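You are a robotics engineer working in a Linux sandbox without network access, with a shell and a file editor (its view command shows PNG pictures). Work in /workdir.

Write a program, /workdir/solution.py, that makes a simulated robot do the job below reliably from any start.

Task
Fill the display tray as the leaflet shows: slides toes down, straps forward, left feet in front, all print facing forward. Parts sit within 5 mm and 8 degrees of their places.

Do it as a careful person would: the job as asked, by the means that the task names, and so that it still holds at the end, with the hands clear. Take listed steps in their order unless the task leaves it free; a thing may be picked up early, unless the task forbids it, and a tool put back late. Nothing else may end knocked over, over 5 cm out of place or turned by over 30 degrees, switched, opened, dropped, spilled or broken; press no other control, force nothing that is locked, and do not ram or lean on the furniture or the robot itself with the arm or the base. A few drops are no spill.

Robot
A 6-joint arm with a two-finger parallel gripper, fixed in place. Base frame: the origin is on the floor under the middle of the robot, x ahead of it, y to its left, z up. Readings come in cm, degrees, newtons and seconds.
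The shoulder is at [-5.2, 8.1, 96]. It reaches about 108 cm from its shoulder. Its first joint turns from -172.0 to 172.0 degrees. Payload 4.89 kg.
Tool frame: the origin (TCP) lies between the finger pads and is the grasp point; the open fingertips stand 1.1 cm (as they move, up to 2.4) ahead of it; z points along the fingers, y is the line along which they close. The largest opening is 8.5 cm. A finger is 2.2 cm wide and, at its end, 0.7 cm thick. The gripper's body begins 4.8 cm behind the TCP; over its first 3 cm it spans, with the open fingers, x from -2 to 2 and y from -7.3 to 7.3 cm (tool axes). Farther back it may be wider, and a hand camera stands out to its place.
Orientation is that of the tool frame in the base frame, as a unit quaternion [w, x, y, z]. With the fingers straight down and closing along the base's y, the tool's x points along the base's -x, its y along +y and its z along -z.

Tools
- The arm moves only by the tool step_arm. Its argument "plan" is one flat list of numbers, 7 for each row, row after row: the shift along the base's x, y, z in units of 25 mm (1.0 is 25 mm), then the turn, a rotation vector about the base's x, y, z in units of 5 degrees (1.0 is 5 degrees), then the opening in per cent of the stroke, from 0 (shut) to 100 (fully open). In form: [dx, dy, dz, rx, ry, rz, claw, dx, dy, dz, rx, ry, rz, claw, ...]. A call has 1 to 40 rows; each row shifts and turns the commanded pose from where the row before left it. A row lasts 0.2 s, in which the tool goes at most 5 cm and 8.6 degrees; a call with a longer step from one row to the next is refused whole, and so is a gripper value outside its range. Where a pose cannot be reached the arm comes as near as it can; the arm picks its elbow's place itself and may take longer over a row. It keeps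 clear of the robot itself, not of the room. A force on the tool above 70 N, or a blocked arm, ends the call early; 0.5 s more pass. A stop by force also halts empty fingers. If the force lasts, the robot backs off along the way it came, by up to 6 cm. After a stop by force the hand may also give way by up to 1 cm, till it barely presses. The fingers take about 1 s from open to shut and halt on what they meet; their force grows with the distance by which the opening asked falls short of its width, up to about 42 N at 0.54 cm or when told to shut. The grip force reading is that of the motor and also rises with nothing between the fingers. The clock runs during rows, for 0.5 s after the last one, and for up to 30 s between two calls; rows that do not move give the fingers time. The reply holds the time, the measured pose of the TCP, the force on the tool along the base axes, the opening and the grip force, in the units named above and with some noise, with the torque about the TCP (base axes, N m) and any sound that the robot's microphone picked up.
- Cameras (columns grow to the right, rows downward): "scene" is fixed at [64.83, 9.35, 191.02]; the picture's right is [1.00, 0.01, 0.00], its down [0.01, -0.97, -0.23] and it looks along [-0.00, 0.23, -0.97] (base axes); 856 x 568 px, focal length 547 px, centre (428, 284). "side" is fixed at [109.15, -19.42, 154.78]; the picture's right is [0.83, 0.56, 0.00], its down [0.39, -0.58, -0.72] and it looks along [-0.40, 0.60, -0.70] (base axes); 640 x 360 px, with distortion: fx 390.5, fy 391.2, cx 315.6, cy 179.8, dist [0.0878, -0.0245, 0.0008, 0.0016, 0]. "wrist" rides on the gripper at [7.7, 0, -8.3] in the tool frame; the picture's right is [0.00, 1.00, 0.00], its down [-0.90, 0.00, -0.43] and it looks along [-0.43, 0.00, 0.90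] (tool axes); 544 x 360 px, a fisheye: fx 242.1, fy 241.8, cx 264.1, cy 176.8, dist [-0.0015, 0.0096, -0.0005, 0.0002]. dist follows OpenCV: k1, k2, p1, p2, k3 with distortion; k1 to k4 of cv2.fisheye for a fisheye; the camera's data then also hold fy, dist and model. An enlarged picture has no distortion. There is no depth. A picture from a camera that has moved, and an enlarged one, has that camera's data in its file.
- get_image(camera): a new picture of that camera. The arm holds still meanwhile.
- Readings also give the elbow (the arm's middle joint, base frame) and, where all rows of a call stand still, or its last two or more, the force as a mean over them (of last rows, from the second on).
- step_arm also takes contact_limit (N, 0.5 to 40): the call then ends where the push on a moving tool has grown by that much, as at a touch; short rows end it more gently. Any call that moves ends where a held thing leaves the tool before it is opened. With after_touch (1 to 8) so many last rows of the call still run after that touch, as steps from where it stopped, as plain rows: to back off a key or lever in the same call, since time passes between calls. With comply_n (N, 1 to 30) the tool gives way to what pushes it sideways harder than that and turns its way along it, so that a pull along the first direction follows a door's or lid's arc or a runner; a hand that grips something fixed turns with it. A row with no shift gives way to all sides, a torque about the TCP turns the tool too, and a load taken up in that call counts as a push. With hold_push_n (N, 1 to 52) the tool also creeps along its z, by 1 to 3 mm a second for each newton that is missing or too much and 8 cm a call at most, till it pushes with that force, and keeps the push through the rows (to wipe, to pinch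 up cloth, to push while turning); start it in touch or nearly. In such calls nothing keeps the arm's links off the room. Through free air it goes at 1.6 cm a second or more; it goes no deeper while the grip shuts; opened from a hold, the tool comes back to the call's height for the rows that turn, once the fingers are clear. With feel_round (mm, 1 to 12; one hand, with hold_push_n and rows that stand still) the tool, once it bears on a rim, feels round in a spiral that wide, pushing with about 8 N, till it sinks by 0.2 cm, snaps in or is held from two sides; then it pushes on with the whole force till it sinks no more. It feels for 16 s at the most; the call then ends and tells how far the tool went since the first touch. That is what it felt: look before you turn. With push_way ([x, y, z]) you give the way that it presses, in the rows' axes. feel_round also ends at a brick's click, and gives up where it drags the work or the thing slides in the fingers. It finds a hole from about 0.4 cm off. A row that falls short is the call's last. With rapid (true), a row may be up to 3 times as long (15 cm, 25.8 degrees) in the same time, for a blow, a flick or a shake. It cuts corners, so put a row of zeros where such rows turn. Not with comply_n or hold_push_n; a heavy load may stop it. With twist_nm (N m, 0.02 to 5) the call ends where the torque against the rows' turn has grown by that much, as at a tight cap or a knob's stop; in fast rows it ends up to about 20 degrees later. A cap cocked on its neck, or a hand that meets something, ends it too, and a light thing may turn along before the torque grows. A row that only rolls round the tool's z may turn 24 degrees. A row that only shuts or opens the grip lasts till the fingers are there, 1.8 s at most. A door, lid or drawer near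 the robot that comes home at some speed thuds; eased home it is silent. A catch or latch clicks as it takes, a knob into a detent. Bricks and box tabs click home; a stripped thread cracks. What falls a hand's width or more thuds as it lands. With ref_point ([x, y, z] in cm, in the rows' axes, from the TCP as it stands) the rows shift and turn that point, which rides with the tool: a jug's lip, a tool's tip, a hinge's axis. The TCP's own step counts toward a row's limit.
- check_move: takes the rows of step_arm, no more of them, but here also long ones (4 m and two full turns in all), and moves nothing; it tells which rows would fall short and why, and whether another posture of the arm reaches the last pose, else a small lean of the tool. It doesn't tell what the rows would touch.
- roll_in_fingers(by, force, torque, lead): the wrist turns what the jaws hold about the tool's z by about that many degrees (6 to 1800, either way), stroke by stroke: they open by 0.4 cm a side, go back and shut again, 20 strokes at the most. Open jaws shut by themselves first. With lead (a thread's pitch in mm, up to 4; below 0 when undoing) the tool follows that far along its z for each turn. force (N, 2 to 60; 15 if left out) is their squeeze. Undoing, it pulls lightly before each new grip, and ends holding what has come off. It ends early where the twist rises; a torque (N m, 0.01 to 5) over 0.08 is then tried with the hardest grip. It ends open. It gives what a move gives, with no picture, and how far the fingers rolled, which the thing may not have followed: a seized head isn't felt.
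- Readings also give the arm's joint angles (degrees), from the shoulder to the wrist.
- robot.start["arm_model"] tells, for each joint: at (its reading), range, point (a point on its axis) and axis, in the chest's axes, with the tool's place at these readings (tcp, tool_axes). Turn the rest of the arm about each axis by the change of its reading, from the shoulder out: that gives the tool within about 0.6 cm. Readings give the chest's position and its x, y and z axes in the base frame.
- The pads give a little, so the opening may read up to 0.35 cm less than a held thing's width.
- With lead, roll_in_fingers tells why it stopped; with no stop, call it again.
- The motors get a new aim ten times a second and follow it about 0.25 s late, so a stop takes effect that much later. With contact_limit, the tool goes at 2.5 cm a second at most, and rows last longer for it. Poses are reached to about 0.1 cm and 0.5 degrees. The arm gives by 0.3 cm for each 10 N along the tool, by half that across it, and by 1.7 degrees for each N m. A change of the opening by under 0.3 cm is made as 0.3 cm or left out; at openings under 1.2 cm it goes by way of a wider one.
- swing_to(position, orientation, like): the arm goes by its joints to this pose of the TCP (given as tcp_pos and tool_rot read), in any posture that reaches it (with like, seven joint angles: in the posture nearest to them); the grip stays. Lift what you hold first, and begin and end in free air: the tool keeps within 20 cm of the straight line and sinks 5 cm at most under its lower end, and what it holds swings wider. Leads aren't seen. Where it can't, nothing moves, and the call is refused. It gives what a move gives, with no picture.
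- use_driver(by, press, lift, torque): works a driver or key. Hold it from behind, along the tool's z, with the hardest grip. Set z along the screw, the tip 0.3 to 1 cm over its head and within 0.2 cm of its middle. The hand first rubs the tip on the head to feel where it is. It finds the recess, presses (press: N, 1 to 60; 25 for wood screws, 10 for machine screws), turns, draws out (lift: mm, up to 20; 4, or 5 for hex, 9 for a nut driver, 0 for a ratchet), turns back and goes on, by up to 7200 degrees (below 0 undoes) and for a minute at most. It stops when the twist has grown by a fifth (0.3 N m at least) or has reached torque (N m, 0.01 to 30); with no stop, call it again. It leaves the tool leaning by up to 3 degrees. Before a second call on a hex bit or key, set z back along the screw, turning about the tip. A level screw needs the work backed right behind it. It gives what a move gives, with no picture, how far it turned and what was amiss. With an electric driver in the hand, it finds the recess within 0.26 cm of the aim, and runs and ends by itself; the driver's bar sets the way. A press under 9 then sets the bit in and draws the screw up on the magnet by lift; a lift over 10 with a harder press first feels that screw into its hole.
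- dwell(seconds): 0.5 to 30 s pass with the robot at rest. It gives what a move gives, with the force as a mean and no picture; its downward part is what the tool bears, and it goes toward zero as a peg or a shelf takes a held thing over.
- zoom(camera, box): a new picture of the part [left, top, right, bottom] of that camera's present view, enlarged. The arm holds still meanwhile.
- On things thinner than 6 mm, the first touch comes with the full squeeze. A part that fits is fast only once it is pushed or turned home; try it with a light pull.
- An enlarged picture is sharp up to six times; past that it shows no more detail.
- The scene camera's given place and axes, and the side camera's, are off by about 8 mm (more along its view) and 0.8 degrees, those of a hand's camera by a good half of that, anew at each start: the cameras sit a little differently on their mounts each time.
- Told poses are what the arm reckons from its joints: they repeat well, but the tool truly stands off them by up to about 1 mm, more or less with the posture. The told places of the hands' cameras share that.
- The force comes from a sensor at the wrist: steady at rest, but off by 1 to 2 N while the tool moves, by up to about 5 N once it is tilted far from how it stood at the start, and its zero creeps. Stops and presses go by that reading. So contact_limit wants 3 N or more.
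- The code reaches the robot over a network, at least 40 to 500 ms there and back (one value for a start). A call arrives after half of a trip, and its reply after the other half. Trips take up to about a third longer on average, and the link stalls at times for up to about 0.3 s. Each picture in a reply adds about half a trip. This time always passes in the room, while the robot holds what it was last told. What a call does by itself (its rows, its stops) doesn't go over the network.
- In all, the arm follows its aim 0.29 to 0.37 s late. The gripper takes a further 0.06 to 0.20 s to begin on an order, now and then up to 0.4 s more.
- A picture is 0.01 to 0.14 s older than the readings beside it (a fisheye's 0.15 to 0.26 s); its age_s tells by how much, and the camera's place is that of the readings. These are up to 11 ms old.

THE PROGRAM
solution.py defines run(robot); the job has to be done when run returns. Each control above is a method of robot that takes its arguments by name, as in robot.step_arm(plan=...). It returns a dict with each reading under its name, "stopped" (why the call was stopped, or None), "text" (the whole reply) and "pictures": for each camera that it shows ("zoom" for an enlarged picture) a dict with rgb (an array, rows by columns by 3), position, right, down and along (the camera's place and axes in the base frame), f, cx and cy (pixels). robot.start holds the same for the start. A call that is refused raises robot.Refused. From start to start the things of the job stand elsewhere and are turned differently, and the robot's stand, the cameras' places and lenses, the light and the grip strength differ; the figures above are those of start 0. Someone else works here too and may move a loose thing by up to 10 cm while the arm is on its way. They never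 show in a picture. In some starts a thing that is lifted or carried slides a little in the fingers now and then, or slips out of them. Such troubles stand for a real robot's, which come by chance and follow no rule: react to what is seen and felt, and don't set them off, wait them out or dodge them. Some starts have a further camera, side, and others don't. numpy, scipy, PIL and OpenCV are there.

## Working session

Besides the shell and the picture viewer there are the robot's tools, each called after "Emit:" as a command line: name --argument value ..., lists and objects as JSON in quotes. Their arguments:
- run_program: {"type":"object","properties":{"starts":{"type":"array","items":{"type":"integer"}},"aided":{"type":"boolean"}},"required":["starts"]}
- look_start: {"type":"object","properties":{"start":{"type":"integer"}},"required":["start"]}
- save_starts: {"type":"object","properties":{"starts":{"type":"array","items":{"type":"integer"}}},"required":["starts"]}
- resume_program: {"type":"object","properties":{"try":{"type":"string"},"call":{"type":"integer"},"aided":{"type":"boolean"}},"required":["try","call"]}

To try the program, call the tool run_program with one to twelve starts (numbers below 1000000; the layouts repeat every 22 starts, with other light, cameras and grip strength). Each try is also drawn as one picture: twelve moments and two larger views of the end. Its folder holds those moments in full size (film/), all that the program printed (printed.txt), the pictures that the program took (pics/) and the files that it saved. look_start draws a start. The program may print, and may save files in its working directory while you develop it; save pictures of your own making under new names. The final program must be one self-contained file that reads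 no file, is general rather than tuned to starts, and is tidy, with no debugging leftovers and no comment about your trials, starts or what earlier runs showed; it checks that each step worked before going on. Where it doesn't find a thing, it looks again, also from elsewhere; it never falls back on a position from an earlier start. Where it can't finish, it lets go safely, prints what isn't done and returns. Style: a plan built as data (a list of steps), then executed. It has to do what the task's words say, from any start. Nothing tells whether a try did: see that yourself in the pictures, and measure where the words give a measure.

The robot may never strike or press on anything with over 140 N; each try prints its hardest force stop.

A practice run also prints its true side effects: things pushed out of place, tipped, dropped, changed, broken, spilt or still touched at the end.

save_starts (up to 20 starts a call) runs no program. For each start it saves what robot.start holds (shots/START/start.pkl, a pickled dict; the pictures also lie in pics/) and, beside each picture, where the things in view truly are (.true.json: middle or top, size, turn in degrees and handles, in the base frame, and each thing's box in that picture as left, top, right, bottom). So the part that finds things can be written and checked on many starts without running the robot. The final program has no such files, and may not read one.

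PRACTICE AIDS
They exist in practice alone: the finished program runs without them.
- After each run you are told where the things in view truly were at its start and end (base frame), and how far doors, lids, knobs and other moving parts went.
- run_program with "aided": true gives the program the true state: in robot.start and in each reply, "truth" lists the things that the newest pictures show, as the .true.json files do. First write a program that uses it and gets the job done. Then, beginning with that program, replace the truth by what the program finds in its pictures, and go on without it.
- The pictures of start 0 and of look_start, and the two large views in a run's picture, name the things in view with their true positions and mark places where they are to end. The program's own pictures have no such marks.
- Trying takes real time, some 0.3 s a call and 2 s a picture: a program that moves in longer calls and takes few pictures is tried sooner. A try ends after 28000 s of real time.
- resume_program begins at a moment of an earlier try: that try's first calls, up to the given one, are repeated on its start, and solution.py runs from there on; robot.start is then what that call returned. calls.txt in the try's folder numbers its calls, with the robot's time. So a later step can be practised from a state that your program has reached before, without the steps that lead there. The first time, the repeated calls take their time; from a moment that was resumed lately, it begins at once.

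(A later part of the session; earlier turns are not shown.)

```bash
cd /workdir; sed -n 1,430p src/e_parts.py
```

```text
# ---------------------------------------------------------------------------------------- the tray

def yaw_of(pose):
    return bearing(pose[:3, 0])


def on_table(pose):
    return shift(*at(pose)[:2], TABLE) @ turn(Z, yaw_of(pose))


def face_grip(x, depth, flip=0, lean=0, tilt=0):
    """The tool's pose on an upright flat thing, with the pads on its faces, depth under its top.

    The tool leans within the thing's plane, and tilts out of it.
    """
    tool = shift(x, 0, -depth) @ DOWN @ turn(Z, flip) @ shift(z=-fingertip(0.3))
    return about((x, 0, 0.9 - depth), turn(Y, lean) @ turn(X, tilt)) @ tool


def hook_grip(x, depth, flip, lean, tilt):
    """A tilted grip and its opening: one fingertip comes down on the card's face, and the other passes its edge."""
    sine, cosine = abs(np.sin(np.radians(tilt))), np.cos(np.radians(tilt))
    bite, extra = depth / cosine**0.75, max(0, abs(tilt) - 35) / 22
    gap = 1.7 + (bite - 0.5) * sine + extra
    tip = shift(0, -np.sign(tilt) * extra / 2, 0.3 * sine - bite / 2 * cosine)
    tool = tip @ DOWN @ turn(Z, flip) @ shift(z=-fingertip(gap))
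    return shift(x, 0, -bite / 2) @ turn(Y, lean) @ turn(X, tilt) @ tool, gap


def tipped(pose, pivot, grip, spare=0.5):
    """The pose of an upright thing, tipped forward about a point as far as the arm's reach asks."""
    poses = [pose @ about(pivot, turn(X, angle)) for angle in range(40)]
    return next((pose for pose in poses if solve_arm(pose @ grip)[1] >= spare), poses[-1])


class Tray(Thing):
    def __init__(self, cell):
        super().__init__(cell, *TRAY_WALLS)

    def look(self, azimuth, pitch, distance, radius, roll=0.0, spot=(0, 0, RIM)):
        return self.cell.look(apply(self.pose, spot), yaw_of(self.pose) + 90 + azimuth, pitch, distance, radius, roll)

    def sight(self, view):
        """Take the tray's rough pose from a wide view. Returns whether it shows there."""
        view.camera.balance([view])
        middle = at(view.pose) + view.pose[:3, 2] * (TABLE - at(view.pose)[2]) / view.pose[2, 2]
        (score, pose), = scan([view], TRAY_PATTERN, middle, 55, bearing(outward(middle)) + np.arange(-180, 0, 4), 0.6)
        self.locate(pose)
        return score > 0.4

    def calibrate(self):
        """Learn from several views of the tray how the hand's camera is mounted. Returns the views if they fit."""
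        camera = self.cell.wrist
        views = [self.look(azimuth, pitch, distance, 20, roll) for azimuth, pitch, distance, roll in
                 ((0, 35, 36, 0), (0, 5, 32, 0), (0, 12, 32, -80), (-70, 35, 32, 0), (70, 35, 32, 0))]
        camera.balance(views)
        (_, pose), = scan(views, TRAY_PATTERN, at(self.pose), 12, yaw_of(self.pose) + np.arange(-20, 21, 2), 0.3)
        error = np.zeros(6)

        def placing(values, view):
            return inv(view.told @ nudge(error + values[6:])) @ pose @ nudge(values)

        for cues, reaches in ((tray_outline, (1.5, 1, 0.6, 0.4, 0.3)), (tray_rim, (0.25, 0.2, 0.15, 0.1, 0.1, 0.1))):
            numbers, share = adjust(views, cues, placing, ON_TABLE + (0.5, 0.5, 0.9, 0.6, 0.6, 0.6), reaches)
            pose, error = pose @ nudge(numbers), error + numbers[6:]
        self.locate(pose)
        if share > 0.45:
            camera.error = error
            return views

    def track(self, *views):
        """Bring the pose up to date. Returns False if the tray is not about where it was."""
        riders = [thing for thing in self.cell.things if thing.base in (self, self.cell.arm)]
        boxes = [box for thing in riders for box in thing.boxes(self.pose)]
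        rough = fit(views, unhidden(tray_outline, boxes), self.pose, (0.5, 0.5, 0, 0, 0, 2), (0.8, 0.5, 0.3))[0]
        pose, share = max((fit(views, unhidden(tray_rim, boxes), start, (0.2, 0.2, 0, 0, 0, 1), (0.25, 0.15, 0.1, 0.1))
                           for start in (self.pose, rough)), key=share_of)
        if share > 0.3:
            self.locate(pose)
        return share > 0.3

    def find(self):
        """Look where the tray was last seen, then round that place from other sides."""
        if self.track(self.look(0, 5, 30, 19)):
            return
        last = self.pose
        for azimuth in (0, 40, -40):
            views = [self.look(azimuth, pitch, 44, 30) for pitch in (5, 35)]
            for _, pose in scan(views, TRAY_PATTERN, at(last), 22, yaw_of(last) + np.arange(-46, 47, 2), 0.3, 2):
                self.locate(fit(views, tray_outline, pose, ON_TABLE, (1.5, 1, 0.6))[0])
                if self.track(self.look(0, 5, 30, 19)):
                    return
                self.locate(last)
        raise Trouble("the tray is not to be found")

    def views(self, angles, distance, radius, spot=(0, 0, RIM)):
        """Views of a spot of the tray, with the tray's pose brought up to date."""
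        for _ in range(2):
            views = [self.look(*pair, distance, radius, spot=spot) for pair in angles]
            if self.track(*views):
                break
            self.find()
        return views

    def drag(self, way):
        """Take the tray by its front wall and slide it over the table."""
        cell, wall = self.cell, shift(0, WALL / 2 - TRAY_Y, RIM) @ face_grip(0, 2.2)
        cell.travel(shift(z=5) @ self.pose @ wall, 2.4)
        if not self.track(cell.snap(apply(self.pose, (0, 0, RIM)), 25)) or cell.lower(self.pose @ wall) > 0.5:
            raise Trouble("the fingers did not get onto the tray's wall")
        cell.arm.grip(0)
        cell.go(straight(cell.arm.pose, shift(*way) @ cell.arm.pose, 0.4))
        self.locate(shift(*way) @ self.pose)
        cell.arm.grip(2.4)
        cell.rise(6)
        self.find()


# --------------------------------------------------------------------------------------- the parts

@dataclass(eq=False)
class Hold:
    """A way to take a part: the tool's pose in the part's frame, the opening, and the part's width there."""
    pose: np.ndarray
    gap: float
    width: float = 0.3
    cost: float = 0.0


class Part(Thing):
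    """A thing that is found, taken, put on its seat and looked at there.

    One that has fallen, or is not found where it should be, is astray: it is sought in any pose,
    and picked up by whichever of its holds the hand has room for.
    """

    stages = ()                                  # paths of (height over the seat, aim behind it), each after a look
    aims = ((0, 0), (0, 0), (-0.1, 0), (0.1, 0))  # further behind and aside, try by try
    pace = 0.5                                   # of each row on these paths
    release = 1.5                                # by how much the fingers open there
    ends = (-1, 0.5)                             # between which heights over its end the last path has to stop
    tolerance = (0.45, 0.45, 0.5, 7, 7, 7)       # along and about its own axes
    least_share = 0.33                           # of its edges, that has to show on the seat
    lying = np.eye(4)                            # how it is best laid on the table
    caution = 0                                  # how much more the last bit of room round the fingers counts
    sag = 1.2                                    # how much higher than planned the table may keep the fingers

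    def __init__(self, cell, name, seat, *bounds):
        super().__init__(cell, *bounds)
        self.name, self.tray, self.seat = name, cell.tray, seat
        self.middle = (self.bounds.min((0, 1)) + self.bounds.max((0, 1))) / 2
        self.home = self.hold = None             # where it stood when it was taken, and by which hold
        self.ready = False                       # whether it can go to its seat as it is held
        self.tare = 0.0                          # what the wrist felt before it took the part
        self.astray = self.done = False
        self.tried = []                          # tool poses that it was sought with in vain, or picked up with astray

    @property
    def grip(self):
        return inv(self.local)

    @property
    def target(self):
        return self.tray.pose @ self.seat

    def locate(self, pose, base=None, astray=False):
        super().locate(pose, base)
        self.astray = astray

    def ease(self):
        return 0.0

    def advance(self):
        """Take the next step toward the seat. Returns whether the part sits well."""
        if self.astray:
            self.rescue()
        elif self.base is None:
            self.take()
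        elif self.base is not self.tray and self.ready:
            self.put()
        elif self.base is not self.tray:
            self.set_down()
        elif not self.sits() and not self.astray:
            self.mend()
        return self.done

    def find(self):
        """Look where the part was last seen, then wider and from other sides."""
        if self.pose is not None and self.examine(self.pose):
            return
        for views in self.cell.lookouts(self):
            if any(self.examine(pose) for pose in self.candidates(views)):
                return
        self.astray = self.pose is not None
        raise Trouble("it is not to be found")

    def in_sight(self, cues, pose):
        """The cues, without what other things hide of the part at this pose."""
        return unhidden(cues, self.cell.obstacles(self, seen_from=pose))

    def approach(self, tool, gap):
        """Come in along the fingers, gently."""
        arm, start = self.cell.arm, drawn_in(tool @ shift(z=-5), 0.5)
        self.cell.travel(start, gap)
        self.tare = arm.load()
        arm.follow(straight(start, tool, 0.5), touch=6)
        if norm(at(arm.pose) - at(tool)) > 0.6:
            arm.follow(straight(arm.pose, start, 1.0))
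            raise Trouble("the fingers met something on their way to it")

    def seize(self, hold, ready):
        self.hold, self.ready = hold, ready
        self.locate(self.pose, self.cell.arm)
        self.cell.arm.grip(0)

    def goal(self, height, behind=0.0, aside=0.0):
        """The tool's pose that has the held part this far over and behind its seat, and along its own x."""
        return shift(*(height * Z + behind * self.tray.pose[:3, 1])) @ self.target @ shift(aside) @ self.grip

    @property
    def entry(self):
        return self.goal(*self.stages[0][0])

    def bring(self):
        self.cell.travel(drawn_in(self.entry, 0.5))

    def put(self):
        """Lower the part to its seat. Where it catches, lift it, look again and aim a little differently."""
        self.bring()
        for aim in self.aims:
            if all(self.feed(stage, *aim) for stage in self.stages):
                return self.let_go(self.target, self.tray)
            self.back_out()
        self.ready = False
        raise Trouble("it catches on its way in")

    def back_out(self):
        self.cell.rise(max(0, (at(self.entry) - at(self.cell.arm.pose))[2]), 1.0)

    def feed(self, stage, further, aside):
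        self.align()
        start, *path = (self.goal(height, behind + further, aside) for height, behind in stage)
        self.cell.arm.settle(start)
        low, high = self.ends if stage is self.stages[-1] else Part.ends
        return low < self.cell.lower(*path, step=self.pace) < high

    def let_go(self, pose, base=None):
        self.cell.arm.grip(self.hold.width + self.release)
        self.locate(pose, base)
        self.cell.rise(6.5)

    def judge(self, views):
        """Measure the part on its seat, and note whether it sits well. Returns its pose and the share that shows."""
        pose, share = self.measure(views)
        error = inv(self.target) @ pose
        self.done = share > self.least_share and all(abs(np.r_[at(error), rotation_vector(error)]) < self.tolerance)
        return pose, share

    def sits(self):
        """Look at the part on its seat, and tell whether it sits well."""
        spot = np.maximum(at(self.seat), (-99, -99, RIM))
        pose, share = self.judge(self.tray.views(self.checks, 28, 18, spot))
        if self.done or share > (0.7 if self.astray else self.least_share):
            self.locate(pose, self.tray)
        else:
            self.locate(self.pose, astray=True)
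        return self.done

    def seize_seated(self):
        hold = max(self.mendings, key=lambda hold: reachable(self.pose @ hold.pose, 0))
        self.approach(self.pose @ hold.pose, hold.gap)
        self.seize(hold, True)

    def mend(self):
        """Lift out a part that is only nearly seated, to put it in again."""
        self.seize_seated()
        self.cell.rise(self.stages[0][0][0], 1.0)

    def rescue(self):
        """See whether the part has fallen onto its seat or back to where it stood. If not, seek it and pick it up."""
        def near(pose):
            return pose is not None and norm((at(pose) - at(self.pose))[:2]) < 8

        if near(self.target):
            self.sits()
        if not self.astray or near(self.home) and self.examine(self.home):
            return
        self.hunt()
        if self.lies_well() and self.examine(on_table(self.pose)):
            return
        hold, tool = self.best_hold()
        self.tried.append(tool)
        self.approach(tool, hold.gap)
        self.pick_up(hold)

    def pick_up(self, hold):
        self.seize(hold, False)
        self.cell.rise(4, 0.5)

    def lies_well(self):
        return False

    def hunt(self):
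        """Find the part round the place where it was lost, however it lies."""
        cell, size = self.cell, norm(self.bounds.max((0, 1)) - self.middle)
        seeds = [shift(z=-share * self.height_at(self.pose)) @ self.pose for share in (0, 0.4, 0.8, 1.2)]
        spot = np.r_[apply(self.pose, self.middle)[:2], TABLE + 5]
        flips = [about(self.middle, turn(*flip)) for flip in ((X, 0), (X, 180), (Y, 180), (Z, 180), (Y, 90), (Y, -90))]
        boxes = cell.obstacles(self)
        decoys = [box for part in cell.parts.values() if part is not self and part.pose is not None
                  and self.colour and part.colour == self.colour for box in part.boxes()]
        for azimuths, distance, radius in (((-100, -45, 0, 45, 100), 40, 24), ((-70, 0, 20, 70), 48, 40)):
            wide = cell.look_about(spot, azimuths, 40, distance, radius)
            for rough in Hunt(self.appearance, wide, boxes, decoys).best(seeds, 2):
                views = cell.look_about(apply(rough, self.middle), (80, 10, 0, -80), 42, 20 + size, 3 + 1.2 * size)
                hunt = Hunt(self.appearance, views, boxes, decoys)
                poses = hunt.best([rough @ flip for flip in flips], 3)
                fits = [fit(views, self.in_sight(self.loose_cues, pose), pose, (1, 1, 1, 8, 8, 8))
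                        for pose in [rough, *poses[1:]] + [poses[0] @ flip for flip in flips]]
                pose, share = max(fits, key=lambda item: item[1] + hunt.score(item[0][None])[0])
                if share > 0.45 and hunt.score(pose[None])[0] > 0.1:
                    return self.locate(pose, astray=True)
        raise Trouble("it is not to be found")

    def leaves_room(self, grip, gap):
        """Whether the open hand stays clear of the part itself."""
        balls = hand_balls(gap)
        return all(distance_to(apply(grip, balls[:, :3]), [(np.eye(4), *box) for box in self.bounds]) > balls[:, 3])

    def times_tried(self, tool):
        return sum(norm(at(tool) - at(other)) < 3 and tool[:3, 2] @ other[:3, 2] > 0.9 for other in self.tried)

    def costs(self):
        return [hold.cost for hold in self.holds]

    def best_hold(self):
        """The hold for which the hand has most room, and the tool's pose for it."""
        def worth(room):
            return room + self.caution * min(room, 0.3)

        cell, options = self.cell, []
        for hold, cost in zip(self.holds, self.costs()):
            tool = self.pose @ hold.pose
            if tool[2, 2] > -0.25 or not reachable(tool) or (rise := dip(tool, hold.gap, hold.width)) > self.sag:
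                continue
            tool = shift(z=rise) @ tool
            options.append((cost + 0.6 * (1 + tool[2, 2]) + 0.3 * rise + 0.5 * self.times_tried(tool), hold, tool))
        best = (-99, None, None)
        for cost, hold, tool in sorted(options, key=lambda option: option[0]):
            way = [(pose, hold.gap) for pose in (tool, tool @ shift(z=-2.5), tool @ shift(z=-5))]
            way += [(tool, gap) for gap in span(hold.width, hold.gap, 0.8)[:-1]]
            room = 0.8
            for pose, gap in way + [(shift(z=4) @ way[2][0], hold.gap)]:
                if worth(room) - cost > best[0]:
                    room = min(room, cell.room(drawn_in(pose, 0.5), gap, self))
            if room > -0.6 and worth(room) - cost > best[0]:
                best = (worth(room) - cost, hold, tool)
        if best[1] is None:
            raise Trouble("the hand has no room to take it")
        return best[1:]

    def laid(self, grip):
        """The ways to lay the part down from this grip, the truest first; from a slanting one it topples flat."""
        poses = [turn(axis, angle) @ self.lying @ shift(*-self.middle)
                 for angle in (0, 25, -25, 50, -50, 65, -65) for axis in (X, Y)]
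        return [(k, pose) for k, pose in enumerate(poses) if k != 1 and (pose @ grip)[2, 2] < -0.3]

    def rest(self):
        """A pose on bare table in which the hand can leave the part."""
        spots = self.cell.bare_spots(self)
        for (_, laid), spot in product(self.laid(self.grip), spots[::1 + len(spots) // 600]):
            pose = shift(z=-self.height_at(spot @ laid)) @ spot @ laid
            rise = dip(pose @ self.grip, self.hold.gap)
            if rise < 1.5 and self.cell.room(shift(z=rise) @ pose @ self.grip, self.hold.gap) > 1.5:
                return shift(z=rise) @ pose
        raise Trouble("there is no room to lay it down")

    def lay(self, pose):
        cell = self.cell
        cell.travel(drawn_in(shift(z=4) @ pose @ self.grip, 0.5))
        cell.lower(pose @ self.grip, limit=4)
        self.open_and_leave(pose)

    def open_and_leave(self, pose):
        arm = self.cell.arm
        arm.grip(self.hold.gap)
        self.locate(pose)
        self.cell.go([drawn_in(tool, 0.5) for tool in straight(arm.pose, arm.pose @ shift(z=-6), 1.5)])


class Upright(Part):
    """A flat part that stands upright in a holder and is pinched by its faces."""

    checks = ((0, 5), (25, 45))
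    play = (0.05, 0.2, 0.05, 0, 0.3, 0.5)        # how far it may seem to lie off its grip

    def __init__(self, cell, name, seat, holder, *bounds):
        super().__init__(cell, name, seat, *bounds)
        self.holder, self.half, self.height = holder, self.bounds[..., 0].max(), -self.bounds[..., 2].min()

    def take(self):
        self.find()
        cell, grip, self.home = self.cell, self.usual.pose, self.pose
        fingers = at(grip @ shift(z=fingertip(0.3)))
        cell.travel(tipped(shift(z=4.5) @ self.pose, fingers, grip) @ grip, self.usual.gap)
        view = cell.snap(at(self.pose), 9)
        pose, share = fit([view], self.cues, self.pose, (0.1, 0.5, 0, 0, 0, 1), (0.4, 0.3, 0.2, 0.12))
        if share < 0.4:
            raise Trouble("it has moved")
        if cell.lower(tipped(pose, fingers, grip) @ grip) > 0.5:
            raise Trouble("the fingers met something over it")
        self.locate(tipped(pose, (0, -1.8, TABLE - at(pose)[2]), grip, 1.3))
        cell.go(straight(cell.arm.pose, self.pose @ grip, 0.5, 1.5))
        self.seize(self.usual, True)
        cell.go(straight(cell.arm.pose, cell.arm.pose @ shift(z=-3), 1.0))

    def seize(self, hold, ready):
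        """The pads turn the part square to themselves, and bring it to the middle."""
        super().seize(hold, ready)
        across = max(self.local[:3, :2].T, key=lambda axis: abs(axis[1]))
        axis = np.cross(across * np.sign(across[1]), Y)
        self.local = about((0, 0, 1.5), turn(unit(axis), np.degrees(np.arcsin(norm(axis))))) @ self.local
        self.local[1, 3] = 0

    def align(self):
        """Measure the held part and the tray in one picture, so that the camera's errors cancel."""
        view = self.cell.snap(at(self.pose) - self.height * Z, 30)
        if not self.tray.track(view):
```

```bash
cd /workdir; sed -n 431,852p src/e_parts.py
```

```text
            raise Trouble("the tray has moved")
        local, share = fit([view], self.held_cues, self.local, self.play, (0.3, 0.2, 0.12, 0.08), held=True)
        self.local = local if share > 0.4 else self.local


# --------------------------------------------------------------------------------------- the cards

class Card(Upright):
    LEANS, TILTS = (0, 25, -25, 45, -45), (0, 18, -18, 35, -35, 50, -50)
    colour, caution, sag, ends = None, 3, 0.15, (-1, 3)
    aims = ((0, 0), (0, 0.25), (0, -0.25), (-0.1, 0), (0.1, 0))

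    def __init__(self, cell, name, seat, holder, ring, slots, front=None):
        half, _, bottom = ring[2]
        super().__init__(cell, name, seat, holder, ((-half, -0.2, bottom), (half, 0.2, 0)))
        self.appearance, self.loose_cues = card_appearance(ring, slots, front), card_cues(ring, slots, bool(front))
        self.footprint, self.mendings = (2 * half + 2, 5), [self.usual]

    @property
    def least_share(self):
        """One edge of a card that has fallen flat on the tray can look like the top of a seated one."""
        return 0.7 if self.astray else 0.47

    def stand(self, pose):
        self.locate(pose)
        self.holder.locate(on_table(pose))

    def measure(self, views):
        return fit(views, self.seated_cues, self.target, (0.5, 0.5, 0.5, 4, 4, 4))

    def rim(self, side):
        """The middle of the edge this many degrees round from the top, half its length, and the way across."""
        half, across = (self.half, self.height) if side % 180 == 0 else (self.height / 2, 2 * self.half)
        return shift(z=-self.height / 2) @ turn(Y, side) @ shift(z=across / 2), half, across

    @cached_property
    def holds(self):
        holds = []
        for side in (0, 90, -90, 180):
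            rim, half, _ = self.rim(side)
            places = [(x, depth) for depth in (1.9, 1.0) for x in span(depth - half, half - depth, 2 + half / 8)]
            for (x, depth), flip, lean, tilt in product(places, (0, 180), self.LEANS, self.TILTS):
                pose, gap = hook_grip(x, depth, flip, lean, tilt)
                cost = abs(side) / 400 + abs(x) / 50 + abs(lean) / 300 + abs(tilt) / 70 + (1.9 - depth) / 3
                if self.leaves_room(rim @ pose, gap):
                    holds.append(Hold(rim @ pose, gap, cost=cost))
        return holds

    def jam(self):
        """The card's lowest corner and, if it stands a little askew between the tray's walls, by how much."""
        corner = min(self.points(99), key=lambda point: apply(self.pose, point)[2])
        x, y, z = self.pose[2, :3]
        skew = (np.degrees(np.arctan2(x, z)) + 45) % 90 - 45
        inside = all(abs(apply(inv(self.tray.pose) @ self.pose, corner)) < (TRAY_X + 0.3, TRAY_Y, RIM))
        return corner, skew * (inside and abs(y) < 0.35 and abs(skew) < 12)

    def costs(self):
        """A jammed card is taken near its high end."""
        pull = 0.5 if self.jam()[1] else 0
        return [hold.cost - pull * at(self.pose @ hold.pose)[2] for hold in self.holds]

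    def pick_up(self, hold):
        """Push a jammed card plumb before lifting it. If something else comes up with a card, put both back."""
        cell, pose, (corner, skew) = self.cell, self.pose, self.jam()
        arm, start = cell.arm, cell.arm.pose
        most = self.tare + CARD_WEIGHT * 2 * self.half * self.height + 1.3
        self.seize(hold, False)
        if skew:
            cell.lower(self.pose @ about(corner, turn(Y, skew)) @ self.grip, limit=15)
        for height in (2, 2 + max(0, self.height_at(pose) - self.height_at(self.pose))):
            cell.rise(height, 0.5)
            if overloaded := arm.load() > most:
                break
        if overloaded or arm.width > hold.width + 0.2:
            self.put_back(start)

    def put_back(self, tool):
        self.cell.lower(tool, limit=8)
        self.open_and_leave(self.pose)
        self.astray = True
        raise Trouble("something else came up with it")

    def footings(self):
        return self.cell.bare_spots(self)

    def held_side(self):
        """The edge over which the fingers reach."""
        def remoteness(side):
            tool = inv(self.rim(side)[0]) @ self.grip @ shift(z=fingertip(0.3))
            return 3 * tool[2, 2] - at(tool)[2] + abs(side) / 100
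        return min((0, 90, -90, 180), key=remoteness)

    def stand_down(self, stand, grips):
        """Lower the held card, posed as stand, onto a footing where the hand has room for these grips. Returns that."""
        cell, body = self.cell, apply(stand, self.points(2))
        tools, boxes = [stand @ grip for grip in (self.grip, *grips)], cell.obstacles(self.holder)
        for least, spot in product((2, 0.8), self.footings()):
            if (all(cell.room(shift(z=z) @ spot @ tool, 2.5) > least for tool in tools for z in (0, 7))
                    and distance_to(apply(spot, body), boxes).min() > 0.4):
                cell.travel(shift(z=7) @ spot @ tools[0])
                for ground in (spot, on_table(spot)):
                    if (left := cell.lower(shift(z=-0.5) @ ground @ tools[0], limit=9)) > 0.2:
                        break
                if left > 5:
                    raise Trouble("it met something over the table")
                return ground
        raise Trouble("there is no room to stand it")

    def set_down(self):
        """Stand the card on the table and slide the loosened fingers along its edge: to the corner that is nearer
        the top or, on the top edge, to the usual hold."""
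        if self.symmetric and self.local[1, 1] < 0:
            self.local = self.local @ turn(Z, 180)
        cell, side = self.cell, self.held_side()
        rim, half, across = self.rim(side)
        flip, way = 180 * (self.local[1, 1] < 0), -np.sign(side)
        x, depth = (way * (half - 1.4), 2.1) if side else self.pinch
        level, askew, final = (rim @ face_grip(x, depth, flip, *angles) for angles in ((0, 0), (0, 32), (45 * way, 0)))
        path, stand = straight(self.grip, level, 0.8, 4), shift(z=across) @ inv(rim)
        spot = self.stand_down(stand, [level, askew, final])
        cell.arm.grip(1.3)
        self.locate(spot @ stand, astray=True)
        cell.go([self.pose @ tool for tool in path])
        cell.arm.grip(2.5)
        cell.go(straight(cell.arm.pose, self.pose @ askew, 0.8, 4))
        self.locate(spot @ shift(self.sight_standing(spot, stand)) @ stand, astray=True)
        cell.go(straight(cell.arm.pose, self.pose @ final, 0.8, 4))
        self.seize(self.usual, not side)
        cell.rise(3)

    def sight_standing(self, spot, stand):
        """How far along its lower edge the card stands from the spot. It may lean between the open fingers."""
        view = self.cell.snap(apply(self.cell.arm.pose, (4, 0, 6)), 12)
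        local = inv(view.pose) @ spot

        def fitted(guess):
            numbers, share = adjust([view], self.loose_cues, lambda values, _: local @ nudge(guess + values) @ stand,
                                    (0.7, 0.4, 0, 3, 0, 3), (0.7, 0.5, 0.3, 0.2, 0.12, 0.12))
            return share, guess[0] + numbers[0]

        share, offset = max(map(fitted, grid(span(-2, 2, 0.8), [0], [0], (-4, 0, 4), [0], [0])))
        return offset if share > 0.4 else 0


class Divider(Card):
    symmetric, pace = True, 0.25
    play = (0.05, 0.2, 0.05, 0.7, 0.3, 0.7)

    def __init__(self, cell, name, seat, holder, half, slots):
        super().__init__(cell, name, seat @ shift(z=FLOOR + DIVIDER_HEIGHT), holder,
                         card_ring(half, DIVIDER_HEIGHT, 0), slots)
        self.cues, self.seated_cues = divider_cues(half), divider_cues(half, 2)

    def examine(self, pose):
        views = [self.cell.look(at(pose) - Z, yaw_of(pose) + azimuth, *rest) for azimuth, *rest in self.looks]
        (_, pose), = scan(views, divider_pattern(self.half), at(pose), 1.6, yaw_of(pose) + span(-4, 4, 0.5), 0.07)
        pose = pose @ shift(z=STAND + self.height)
        pose, share = fit(views, self.in_sight(self.cues, pose), pose, (1, 1, 0, 0, 0, 3), (0.5, 0.3, 0.2, 0.12, 0.12))
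        if share > 0.6:
            self.stand(pose)
        return share > 0.6

    def held_cues(self, eye):
        return [("hues", outline([corners((-self.half, -0.15, -self.height), (self.half, 0.15, 0))], eye))]

    def feed(self, stage, *aim):
        if stage is self.stages[0]:
            self.square()
        return super().feed(stage, *aim)

    def square(self):
        """Press the lower edge onto a corner of the tray, to set right a card that has turned in the fingers."""
        self.align()
        tool = self.tray.pose @ self.squaring @ shift(z=RIM + self.height) @ self.grip
        self.cell.travel(drawn_in(shift(z=2.8) @ tool, 0.5))
        press = straight(self.cell.arm.pose, shift(z=-0.65) @ tool, self.pace)
        self.cell.arm.follow(press + 4 * press[-1:] + press[::-3], touch=20)
        self.bring()

    def back_out(self):
        """A card that is wedged takes the tray with it."""
        tool = self.cell.arm.pose
        super().back_out()
        if not self.tray.track(self.cell.snap(at(self.pose) - self.height * Z, 30)):
            self.put_back(tool)


class LongDivider(Divider):
    looks = ((90, 40, 27, 17), (90, 0, 27, 17))
    pinch = (3.4, 2.5)
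    usual = Hold(face_grip(*pinch), 2.5)
    stages = ([(11.4, 0), (6.6, 0)], [(6.6, 0), (-0.1, 0)])
    squaring = shift(3.05, -2.1) @ turn(Z, 20)
    tolerance = (0.45, 0.45, 0.5, 5, 1.5, 1.5)

    def __init__(self, cell, name, stand):
        super().__init__(cell, name, shift(0, DIVIDER_Y), stand, LONG, LONG_SLOTS)

    def rescue(self):
        """Nothing keeps this card plumb in the tray, so it is put in anew even if it has fallen onto its seat."""
        super().rescue()
        if self.done:
            self.done = False
            self.mend()

    def footings(self):
        """While the slides fill the table, the card is best stood across the top of its holder."""
        top = self.holder.pose @ shift(z=HOLDER_HEIGHT)
        return [top @ turn(Z, flip + angle) for angle in (10, -10, 20, -20) for flip in (0, 180)] + super().footings()

    def candidates(self, views):
        found = scan(views, divider_pattern(LONG), at(self.tray.pose), 35, np.arange(180), 0.14, 3)
        return [pose @ turn(Z, 0 if pose[:3, 1] @ outward(at(pose)) > 0 else 180) @ shift(z=STAND + self.height)
                for _, pose in found]


class ShortDivider(Divider):
    looks = ((-80, 35, 24, 11), (0, 5, 22, 11))
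    pinch = (-2.5, 2.2)
    usual = Hold(face_grip(*pinch), 1.8)
    stages = ([(11.4, 0), (-0.1, 0)],)

    def __init__(self, cell, name, column, rack):
        super().__init__(cell, name, shift(column * COLUMN, DIVIDER_Y) @ turn(Z, 90), rack, SHORT, SHORT_SLOTS)
        self.in_rack = shift(0, -column * RACK_PITCH, STAND + DIVIDER_HEIGHT)
        self.squaring = shift(10.6 * (column or 1), -2.95) @ turn(Z, 90 - 45 * (column or 1))

    def racked(self):
        return [part for part in self.cell.parts.values()
                if isinstance(part, ShortDivider) and part.base is None and (part is self or not part.astray)]

    def candidates(self, views):
        pattern = divider_pattern(SHORT, [at(part.in_rack)[1] for part in self.racked()])
        yaws = yaw_of(self.tray.pose) + np.arange(-10, 150, 2)
        return [pose @ self.in_rack for _, pose in scan(views, pattern, at(self.tray.pose), 60, yaws, 0.14, 3)]

    def stand(self, pose):
        self.holder.locate(pose @ inv(self.in_rack))
        for part in self.racked():
            part.locate(self.holder.pose @ part.in_rack)


class Header(Card):
    symmetric, pinch = False, (0, 2.8)
    usual = Hold(face_grip(*pinch), 4.0)
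    cues = seated_cues = held_cues = staticmethod(header_cues)
    tolerance = (0.45, 0.7, 0.45, 5, 3, 3)
    stages = ([(8, -0.4), (2.3, -0.4)], [(5.0, 0.12), (-0.7, 0.12)])
    aims, ends = ((0, 0), (-0.15, 0), (0.15, 0), (0, 0.25), (0, -0.25)), (0.15, 3.5)

    def __init__(self, cell, name, stand):
        super().__init__(cell, name, shift(0, SLOT_Y, SLOT_FLOOR + HEADER_HEIGHT), stand,
                         card_ring(HEADER, HEADER_HEIGHT, 1.3), [], HEADER_FRONT)

    def candidates(self, views):
        found = scan(views, HEADER_PATTERN, at(self.tray.pose), 40, yaw_of(self.tray.pose) + np.arange(-70, 70, 2), 0.3)
        return [pose @ shift(z=STAND + self.height) for _, pose in found]

    def examine(self, pose):
        views = [self.cell.look(at(pose) - 5 * Z, yaw_of(pose) + azimuth, pitch, 34, 19)
                 for azimuth, pitch in ((75, 50), (110, 25))]
        (_, pose), = scan(views, HEADER_PATTERN, at(pose), 3, yaw_of(pose) + span(-6, 6, 1), 0.2)
        pose = pose @ shift(z=STAND + self.height)
        pose, share = fit(views, self.in_sight(self.cues, pose), pose, (1, 1, 0.1, 2, 0, 4),
                          (1, 0.7, 0.5, 0.3, 0.2, 0.12))
        if share > 0.55:
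            self.stand(pose)
        return share > 0.55

    def reached(self, foot, spare=0.5):
        """The tool's pose that has the card's lower edge at foot, with the card tipped as far as the reach asks."""
        return tipped(foot @ shift(z=self.height), -self.height * Z, self.grip, spare) @ self.grip

    def goal(self, *aim):
        return self.reached(super().goal(*aim) @ self.local @ shift(z=-self.height))

    def feed(self, stage, *aim):
        """The card first touches the wall in front of its slot. That shows how far it has slid in the fingers."""
        fed = super().feed(stage, *aim)
        if stage is self.stages[-1]:
            return fed
        slid = at(inv(self.target) @ self.pose)[2] - (RIM - SLOT_FLOOR)
        if touched := not fed and slid < 2.3:
            self.local = self.local @ shift(z=-slid)
        return touched

    def back_out(self):
        self.bring()

    def bring(self):
        """Lift the card and come in from behind, over the back wall."""
        end = self.target @ shift(0, 0.2, 8.8 - self.height)
        foot = self.pose @ shift(z=-self.height)
        beside, behind, _ = apply(inv(end), at(foot))
        if behind < -2 or abs(beside) > 25:
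            foot = end @ shift(0, 4, 2)
            self.cell.travel(self.reached(foot, 0.8))
        start = shift(z=at(foot)[2] - TABLE) @ on_table(foot)
        above = shift(z=max(0, at(end)[2] - at(start)[2])) @ start
        self.cell.go([self.reached(foot, 0.8) for foot in straight(start, above, 1.5) + straight(above, end, 1.5, 3)])


# --------------------------------------------------------------------------------------- the clips

def end_grip(height, width, tilt=0, flip=0):
    """Across a clip's width, with the fingertips at this height, and the tool tilted toward the front."""
    tool = shift(z=height) @ DOWN @ turn(Z, 90 + flip) @ shift(z=-fingertip(width))
    return Hold(about((0, 0, height + 0.6), turn(X, tilt)) @ tool, width + 1.4, width)


class Rail(Thing):
    """The clips sit in a row on its blade, with the star at the right end."""

    def __init__(self, cell):
        super().__init__(cell, ((-14, -2, 0), (14, 2, 1)), ((-14, -0.4, 0), (14, 0.4, CLIP_ON_RAIL)))

    def inspect(self):
        """Look along the rail, and lay it through the clips. Returns the view, and their rough poses by colour."""
        view = self.cell.look(at(self.pose) + 3 * Z, yaw_of(self.pose) + 90, 45, 26, 19)
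        yaws = yaw_of(self.pose) + span(-24, 24, 6)
        found = {colour: pose for colour in (*COLUMNS, "red") for score, pose in
                 scan([view], clip_pattern(colour), at(self.pose), 16, yaws, 0.15) if score > 0.6}
        if "red" in found:
            ways = [-apply(inv(found["red"]), at(pose)) for pose in found.values()]
            way = max((way for way in ways if way[0] > 8 and abs(bearing(way)) < 15), key=norm, default=X)
            self.locate(found["red"] @ turn(Z, bearing(way)) @ shift(-2 * RAIL_PITCH))
        return view, found


class Clip(Upright):
    usual = Hold(face_grip(0, 0.75), 2.4, 0.7)
    mendings = [end_grip(-CLIP_BLOCK - 0.05, 2 * CLIP_HALF, 0, flip) for flip in (0, 180)]
    across = (-1.8, 2 * CLIP_HALF)               # where, and how wide, it is taken when it lies astray
    stages = ([(3.4, -0.3), (2.15, -0.3), (2.15, 0.12), (1.3, 0.12)],)
    checks, ends, release = ((0, 50),), (-1, 0.3), 0.6
    play, tolerance = (0.04, 0.2, 0.6, 0, 6, 1), (0.45, 0.45, 0.35, 7, 7, 7)
    lying, footprint = turn(X, -90), (10, 10)

    def __init__(self, cell, name, colour, seat, rail):
        body = np.vstack(clip_parts(colour))
        super().__init__(cell, name, seat @ shift(z=CLIP_BLOCK), rail, (body.min(0), body.max(0)))
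        self.colour, self.appearance = colour, clip_appearance(colour)
        self.cues = self.loose_cues = clip_cues(colour)

    def candidates(self, views):
        yaws = yaw_of(self.tray.pose) + np.arange(-90, 90, 10)
        (_, star), = scan(views, clip_pattern("red"), at(self.tray.pose), 45, yaws, 0.2)
        self.holder.locate(star @ shift(-2 * RAIL_PITCH))
        return [star @ shift(z=CLIP_ON_RAIL)]

    def stand(self, pose):
        self.locate(pose)

    def examine(self, _):
        """Look for the clip along the rail."""
        view, found = self.holder.inspect()
        if (pose := found.get(self.colour)) is None:
            return False
        views = [view, self.cell.look(at(pose) + 4 * Z, yaw_of(pose) + 180, 12, 18, 6)]
        (_, pose), = scan(views, clip_pattern(self.colour), at(pose), 1.5, yaw_of(pose) + span(-9, 9, 3), 0.1)
        pose, share = fit(views, self.cues, pose @ shift(z=CLIP_ON_RAIL), (1, 1, 0, 0, 0, 6),
                          (0.4, 0.3, 0.2, 0.12, 0.12))
        if share > 0.45:
            self.locate(pose)
        return share > 0.45

    def align(self):
        close = self.cell.snap(at(self.pose) - 2 * Z, 6)
        if not self.tray.track(close, self.cell.snap(at(self.pose), 30)):
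            raise Trouble("the tray has moved")
        play = self.play if self.hold is self.usual else (0.05, 0.2, 0.3, 4, 0, 0)
        local, share = fit([close], self.cues, self.local, play, (0.7, 0.4, 0.3, 0.2, 0.12, 0.08), held=True)
        self.local = local if share > 0.4 else self.local

    def measure(self, views):
        """Glare may hide the clip's own colour, so the wall's is used."""
        rough, _ = fit(views, lambda eye: [("blue", CLIP_GAP)], self.target, (0.7, 0, 0.7, 0, 4, 0), (1.4, 0.8, 0.5))
        return fit(views, lambda eye: [("hues", CLIP_GAP)], rough, (0.3, 0, 0.3, 0, 2, 0), (0.4, 0.3, 0.2, 0.12))

    def mend(self):
        """A clip that stays high stands on the strap of the slide behind it. Any other is slid along the wall."""
        if at(self.local)[2] > at(self.seat)[2] + 0.3:
            return self.cell.parts[f"{self.colour} left slide"].push_back()
        self.local[2, 3] = at(self.seat)[2]
        self.seize_seated()
        self.cell.lower(self.goal(0), limit=8)
        self.let_go(self.target, self.tray)

    def fits_seat(self, grip):
        return -0.05 < grip[1, 2] < 0.8 and grip[2, 2] < 0

    @cached_property
    def holds(self):
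        holds = [end_grip(*self.across, tilt, flip) for tilt in range(-165, 181, 15) for flip in (0, 180)]
        return [replace(hold, cost=0 if self.fits_seat(hold.pose) else 0.5 + self.laid(hold.pose)[0][0] / 25)
                for hold in holds if self.laid(hold.pose)]

    def seize(self, hold, ready):
        super().seize(hold, self.fits_seat(hold.pose))

    def set_down(self):
        self.lay(self.rest())
        self.astray = True


class Star(Clip):
    """The header leans either way in its slot, so the star's long leg first pushes it to the back."""

    usual = Hold(face_grip(0, -1.4), 2.4, 0.7)
    mendings, mend = [usual], Part.mend
    across = (STAR_MIDDLE - 0.6, 2 * STAR_RADIUS)
    stages = ([(3.4, -0.7), (2.15, -0.7), (2.15, 0.45), (1.0, 0.45), (-0.7, 0.15)],)
    ends, tolerance = (0.3, 1.2), (0.45, 0.7, 0.45, 8, 8, 8)

    def __init__(self, cell, name, rail):
        super().__init__(cell, name, "red", shift(STAR_X, SLOT_Y, SLOT_FLOOR + HEADER_HEIGHT), rail)

    def goal(self, *aim):
        return tipped(super().goal(*aim) @ self.local, -2.2 * Z, self.grip) @ self.grip

    def measure(self, views):
        return fit(views, self.cues, self.target, (0.7, 0.1, 0.7, 0, 4, 0), (1.4, 0.8, 0.5, 0.3, 0.2, 0.12))
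```

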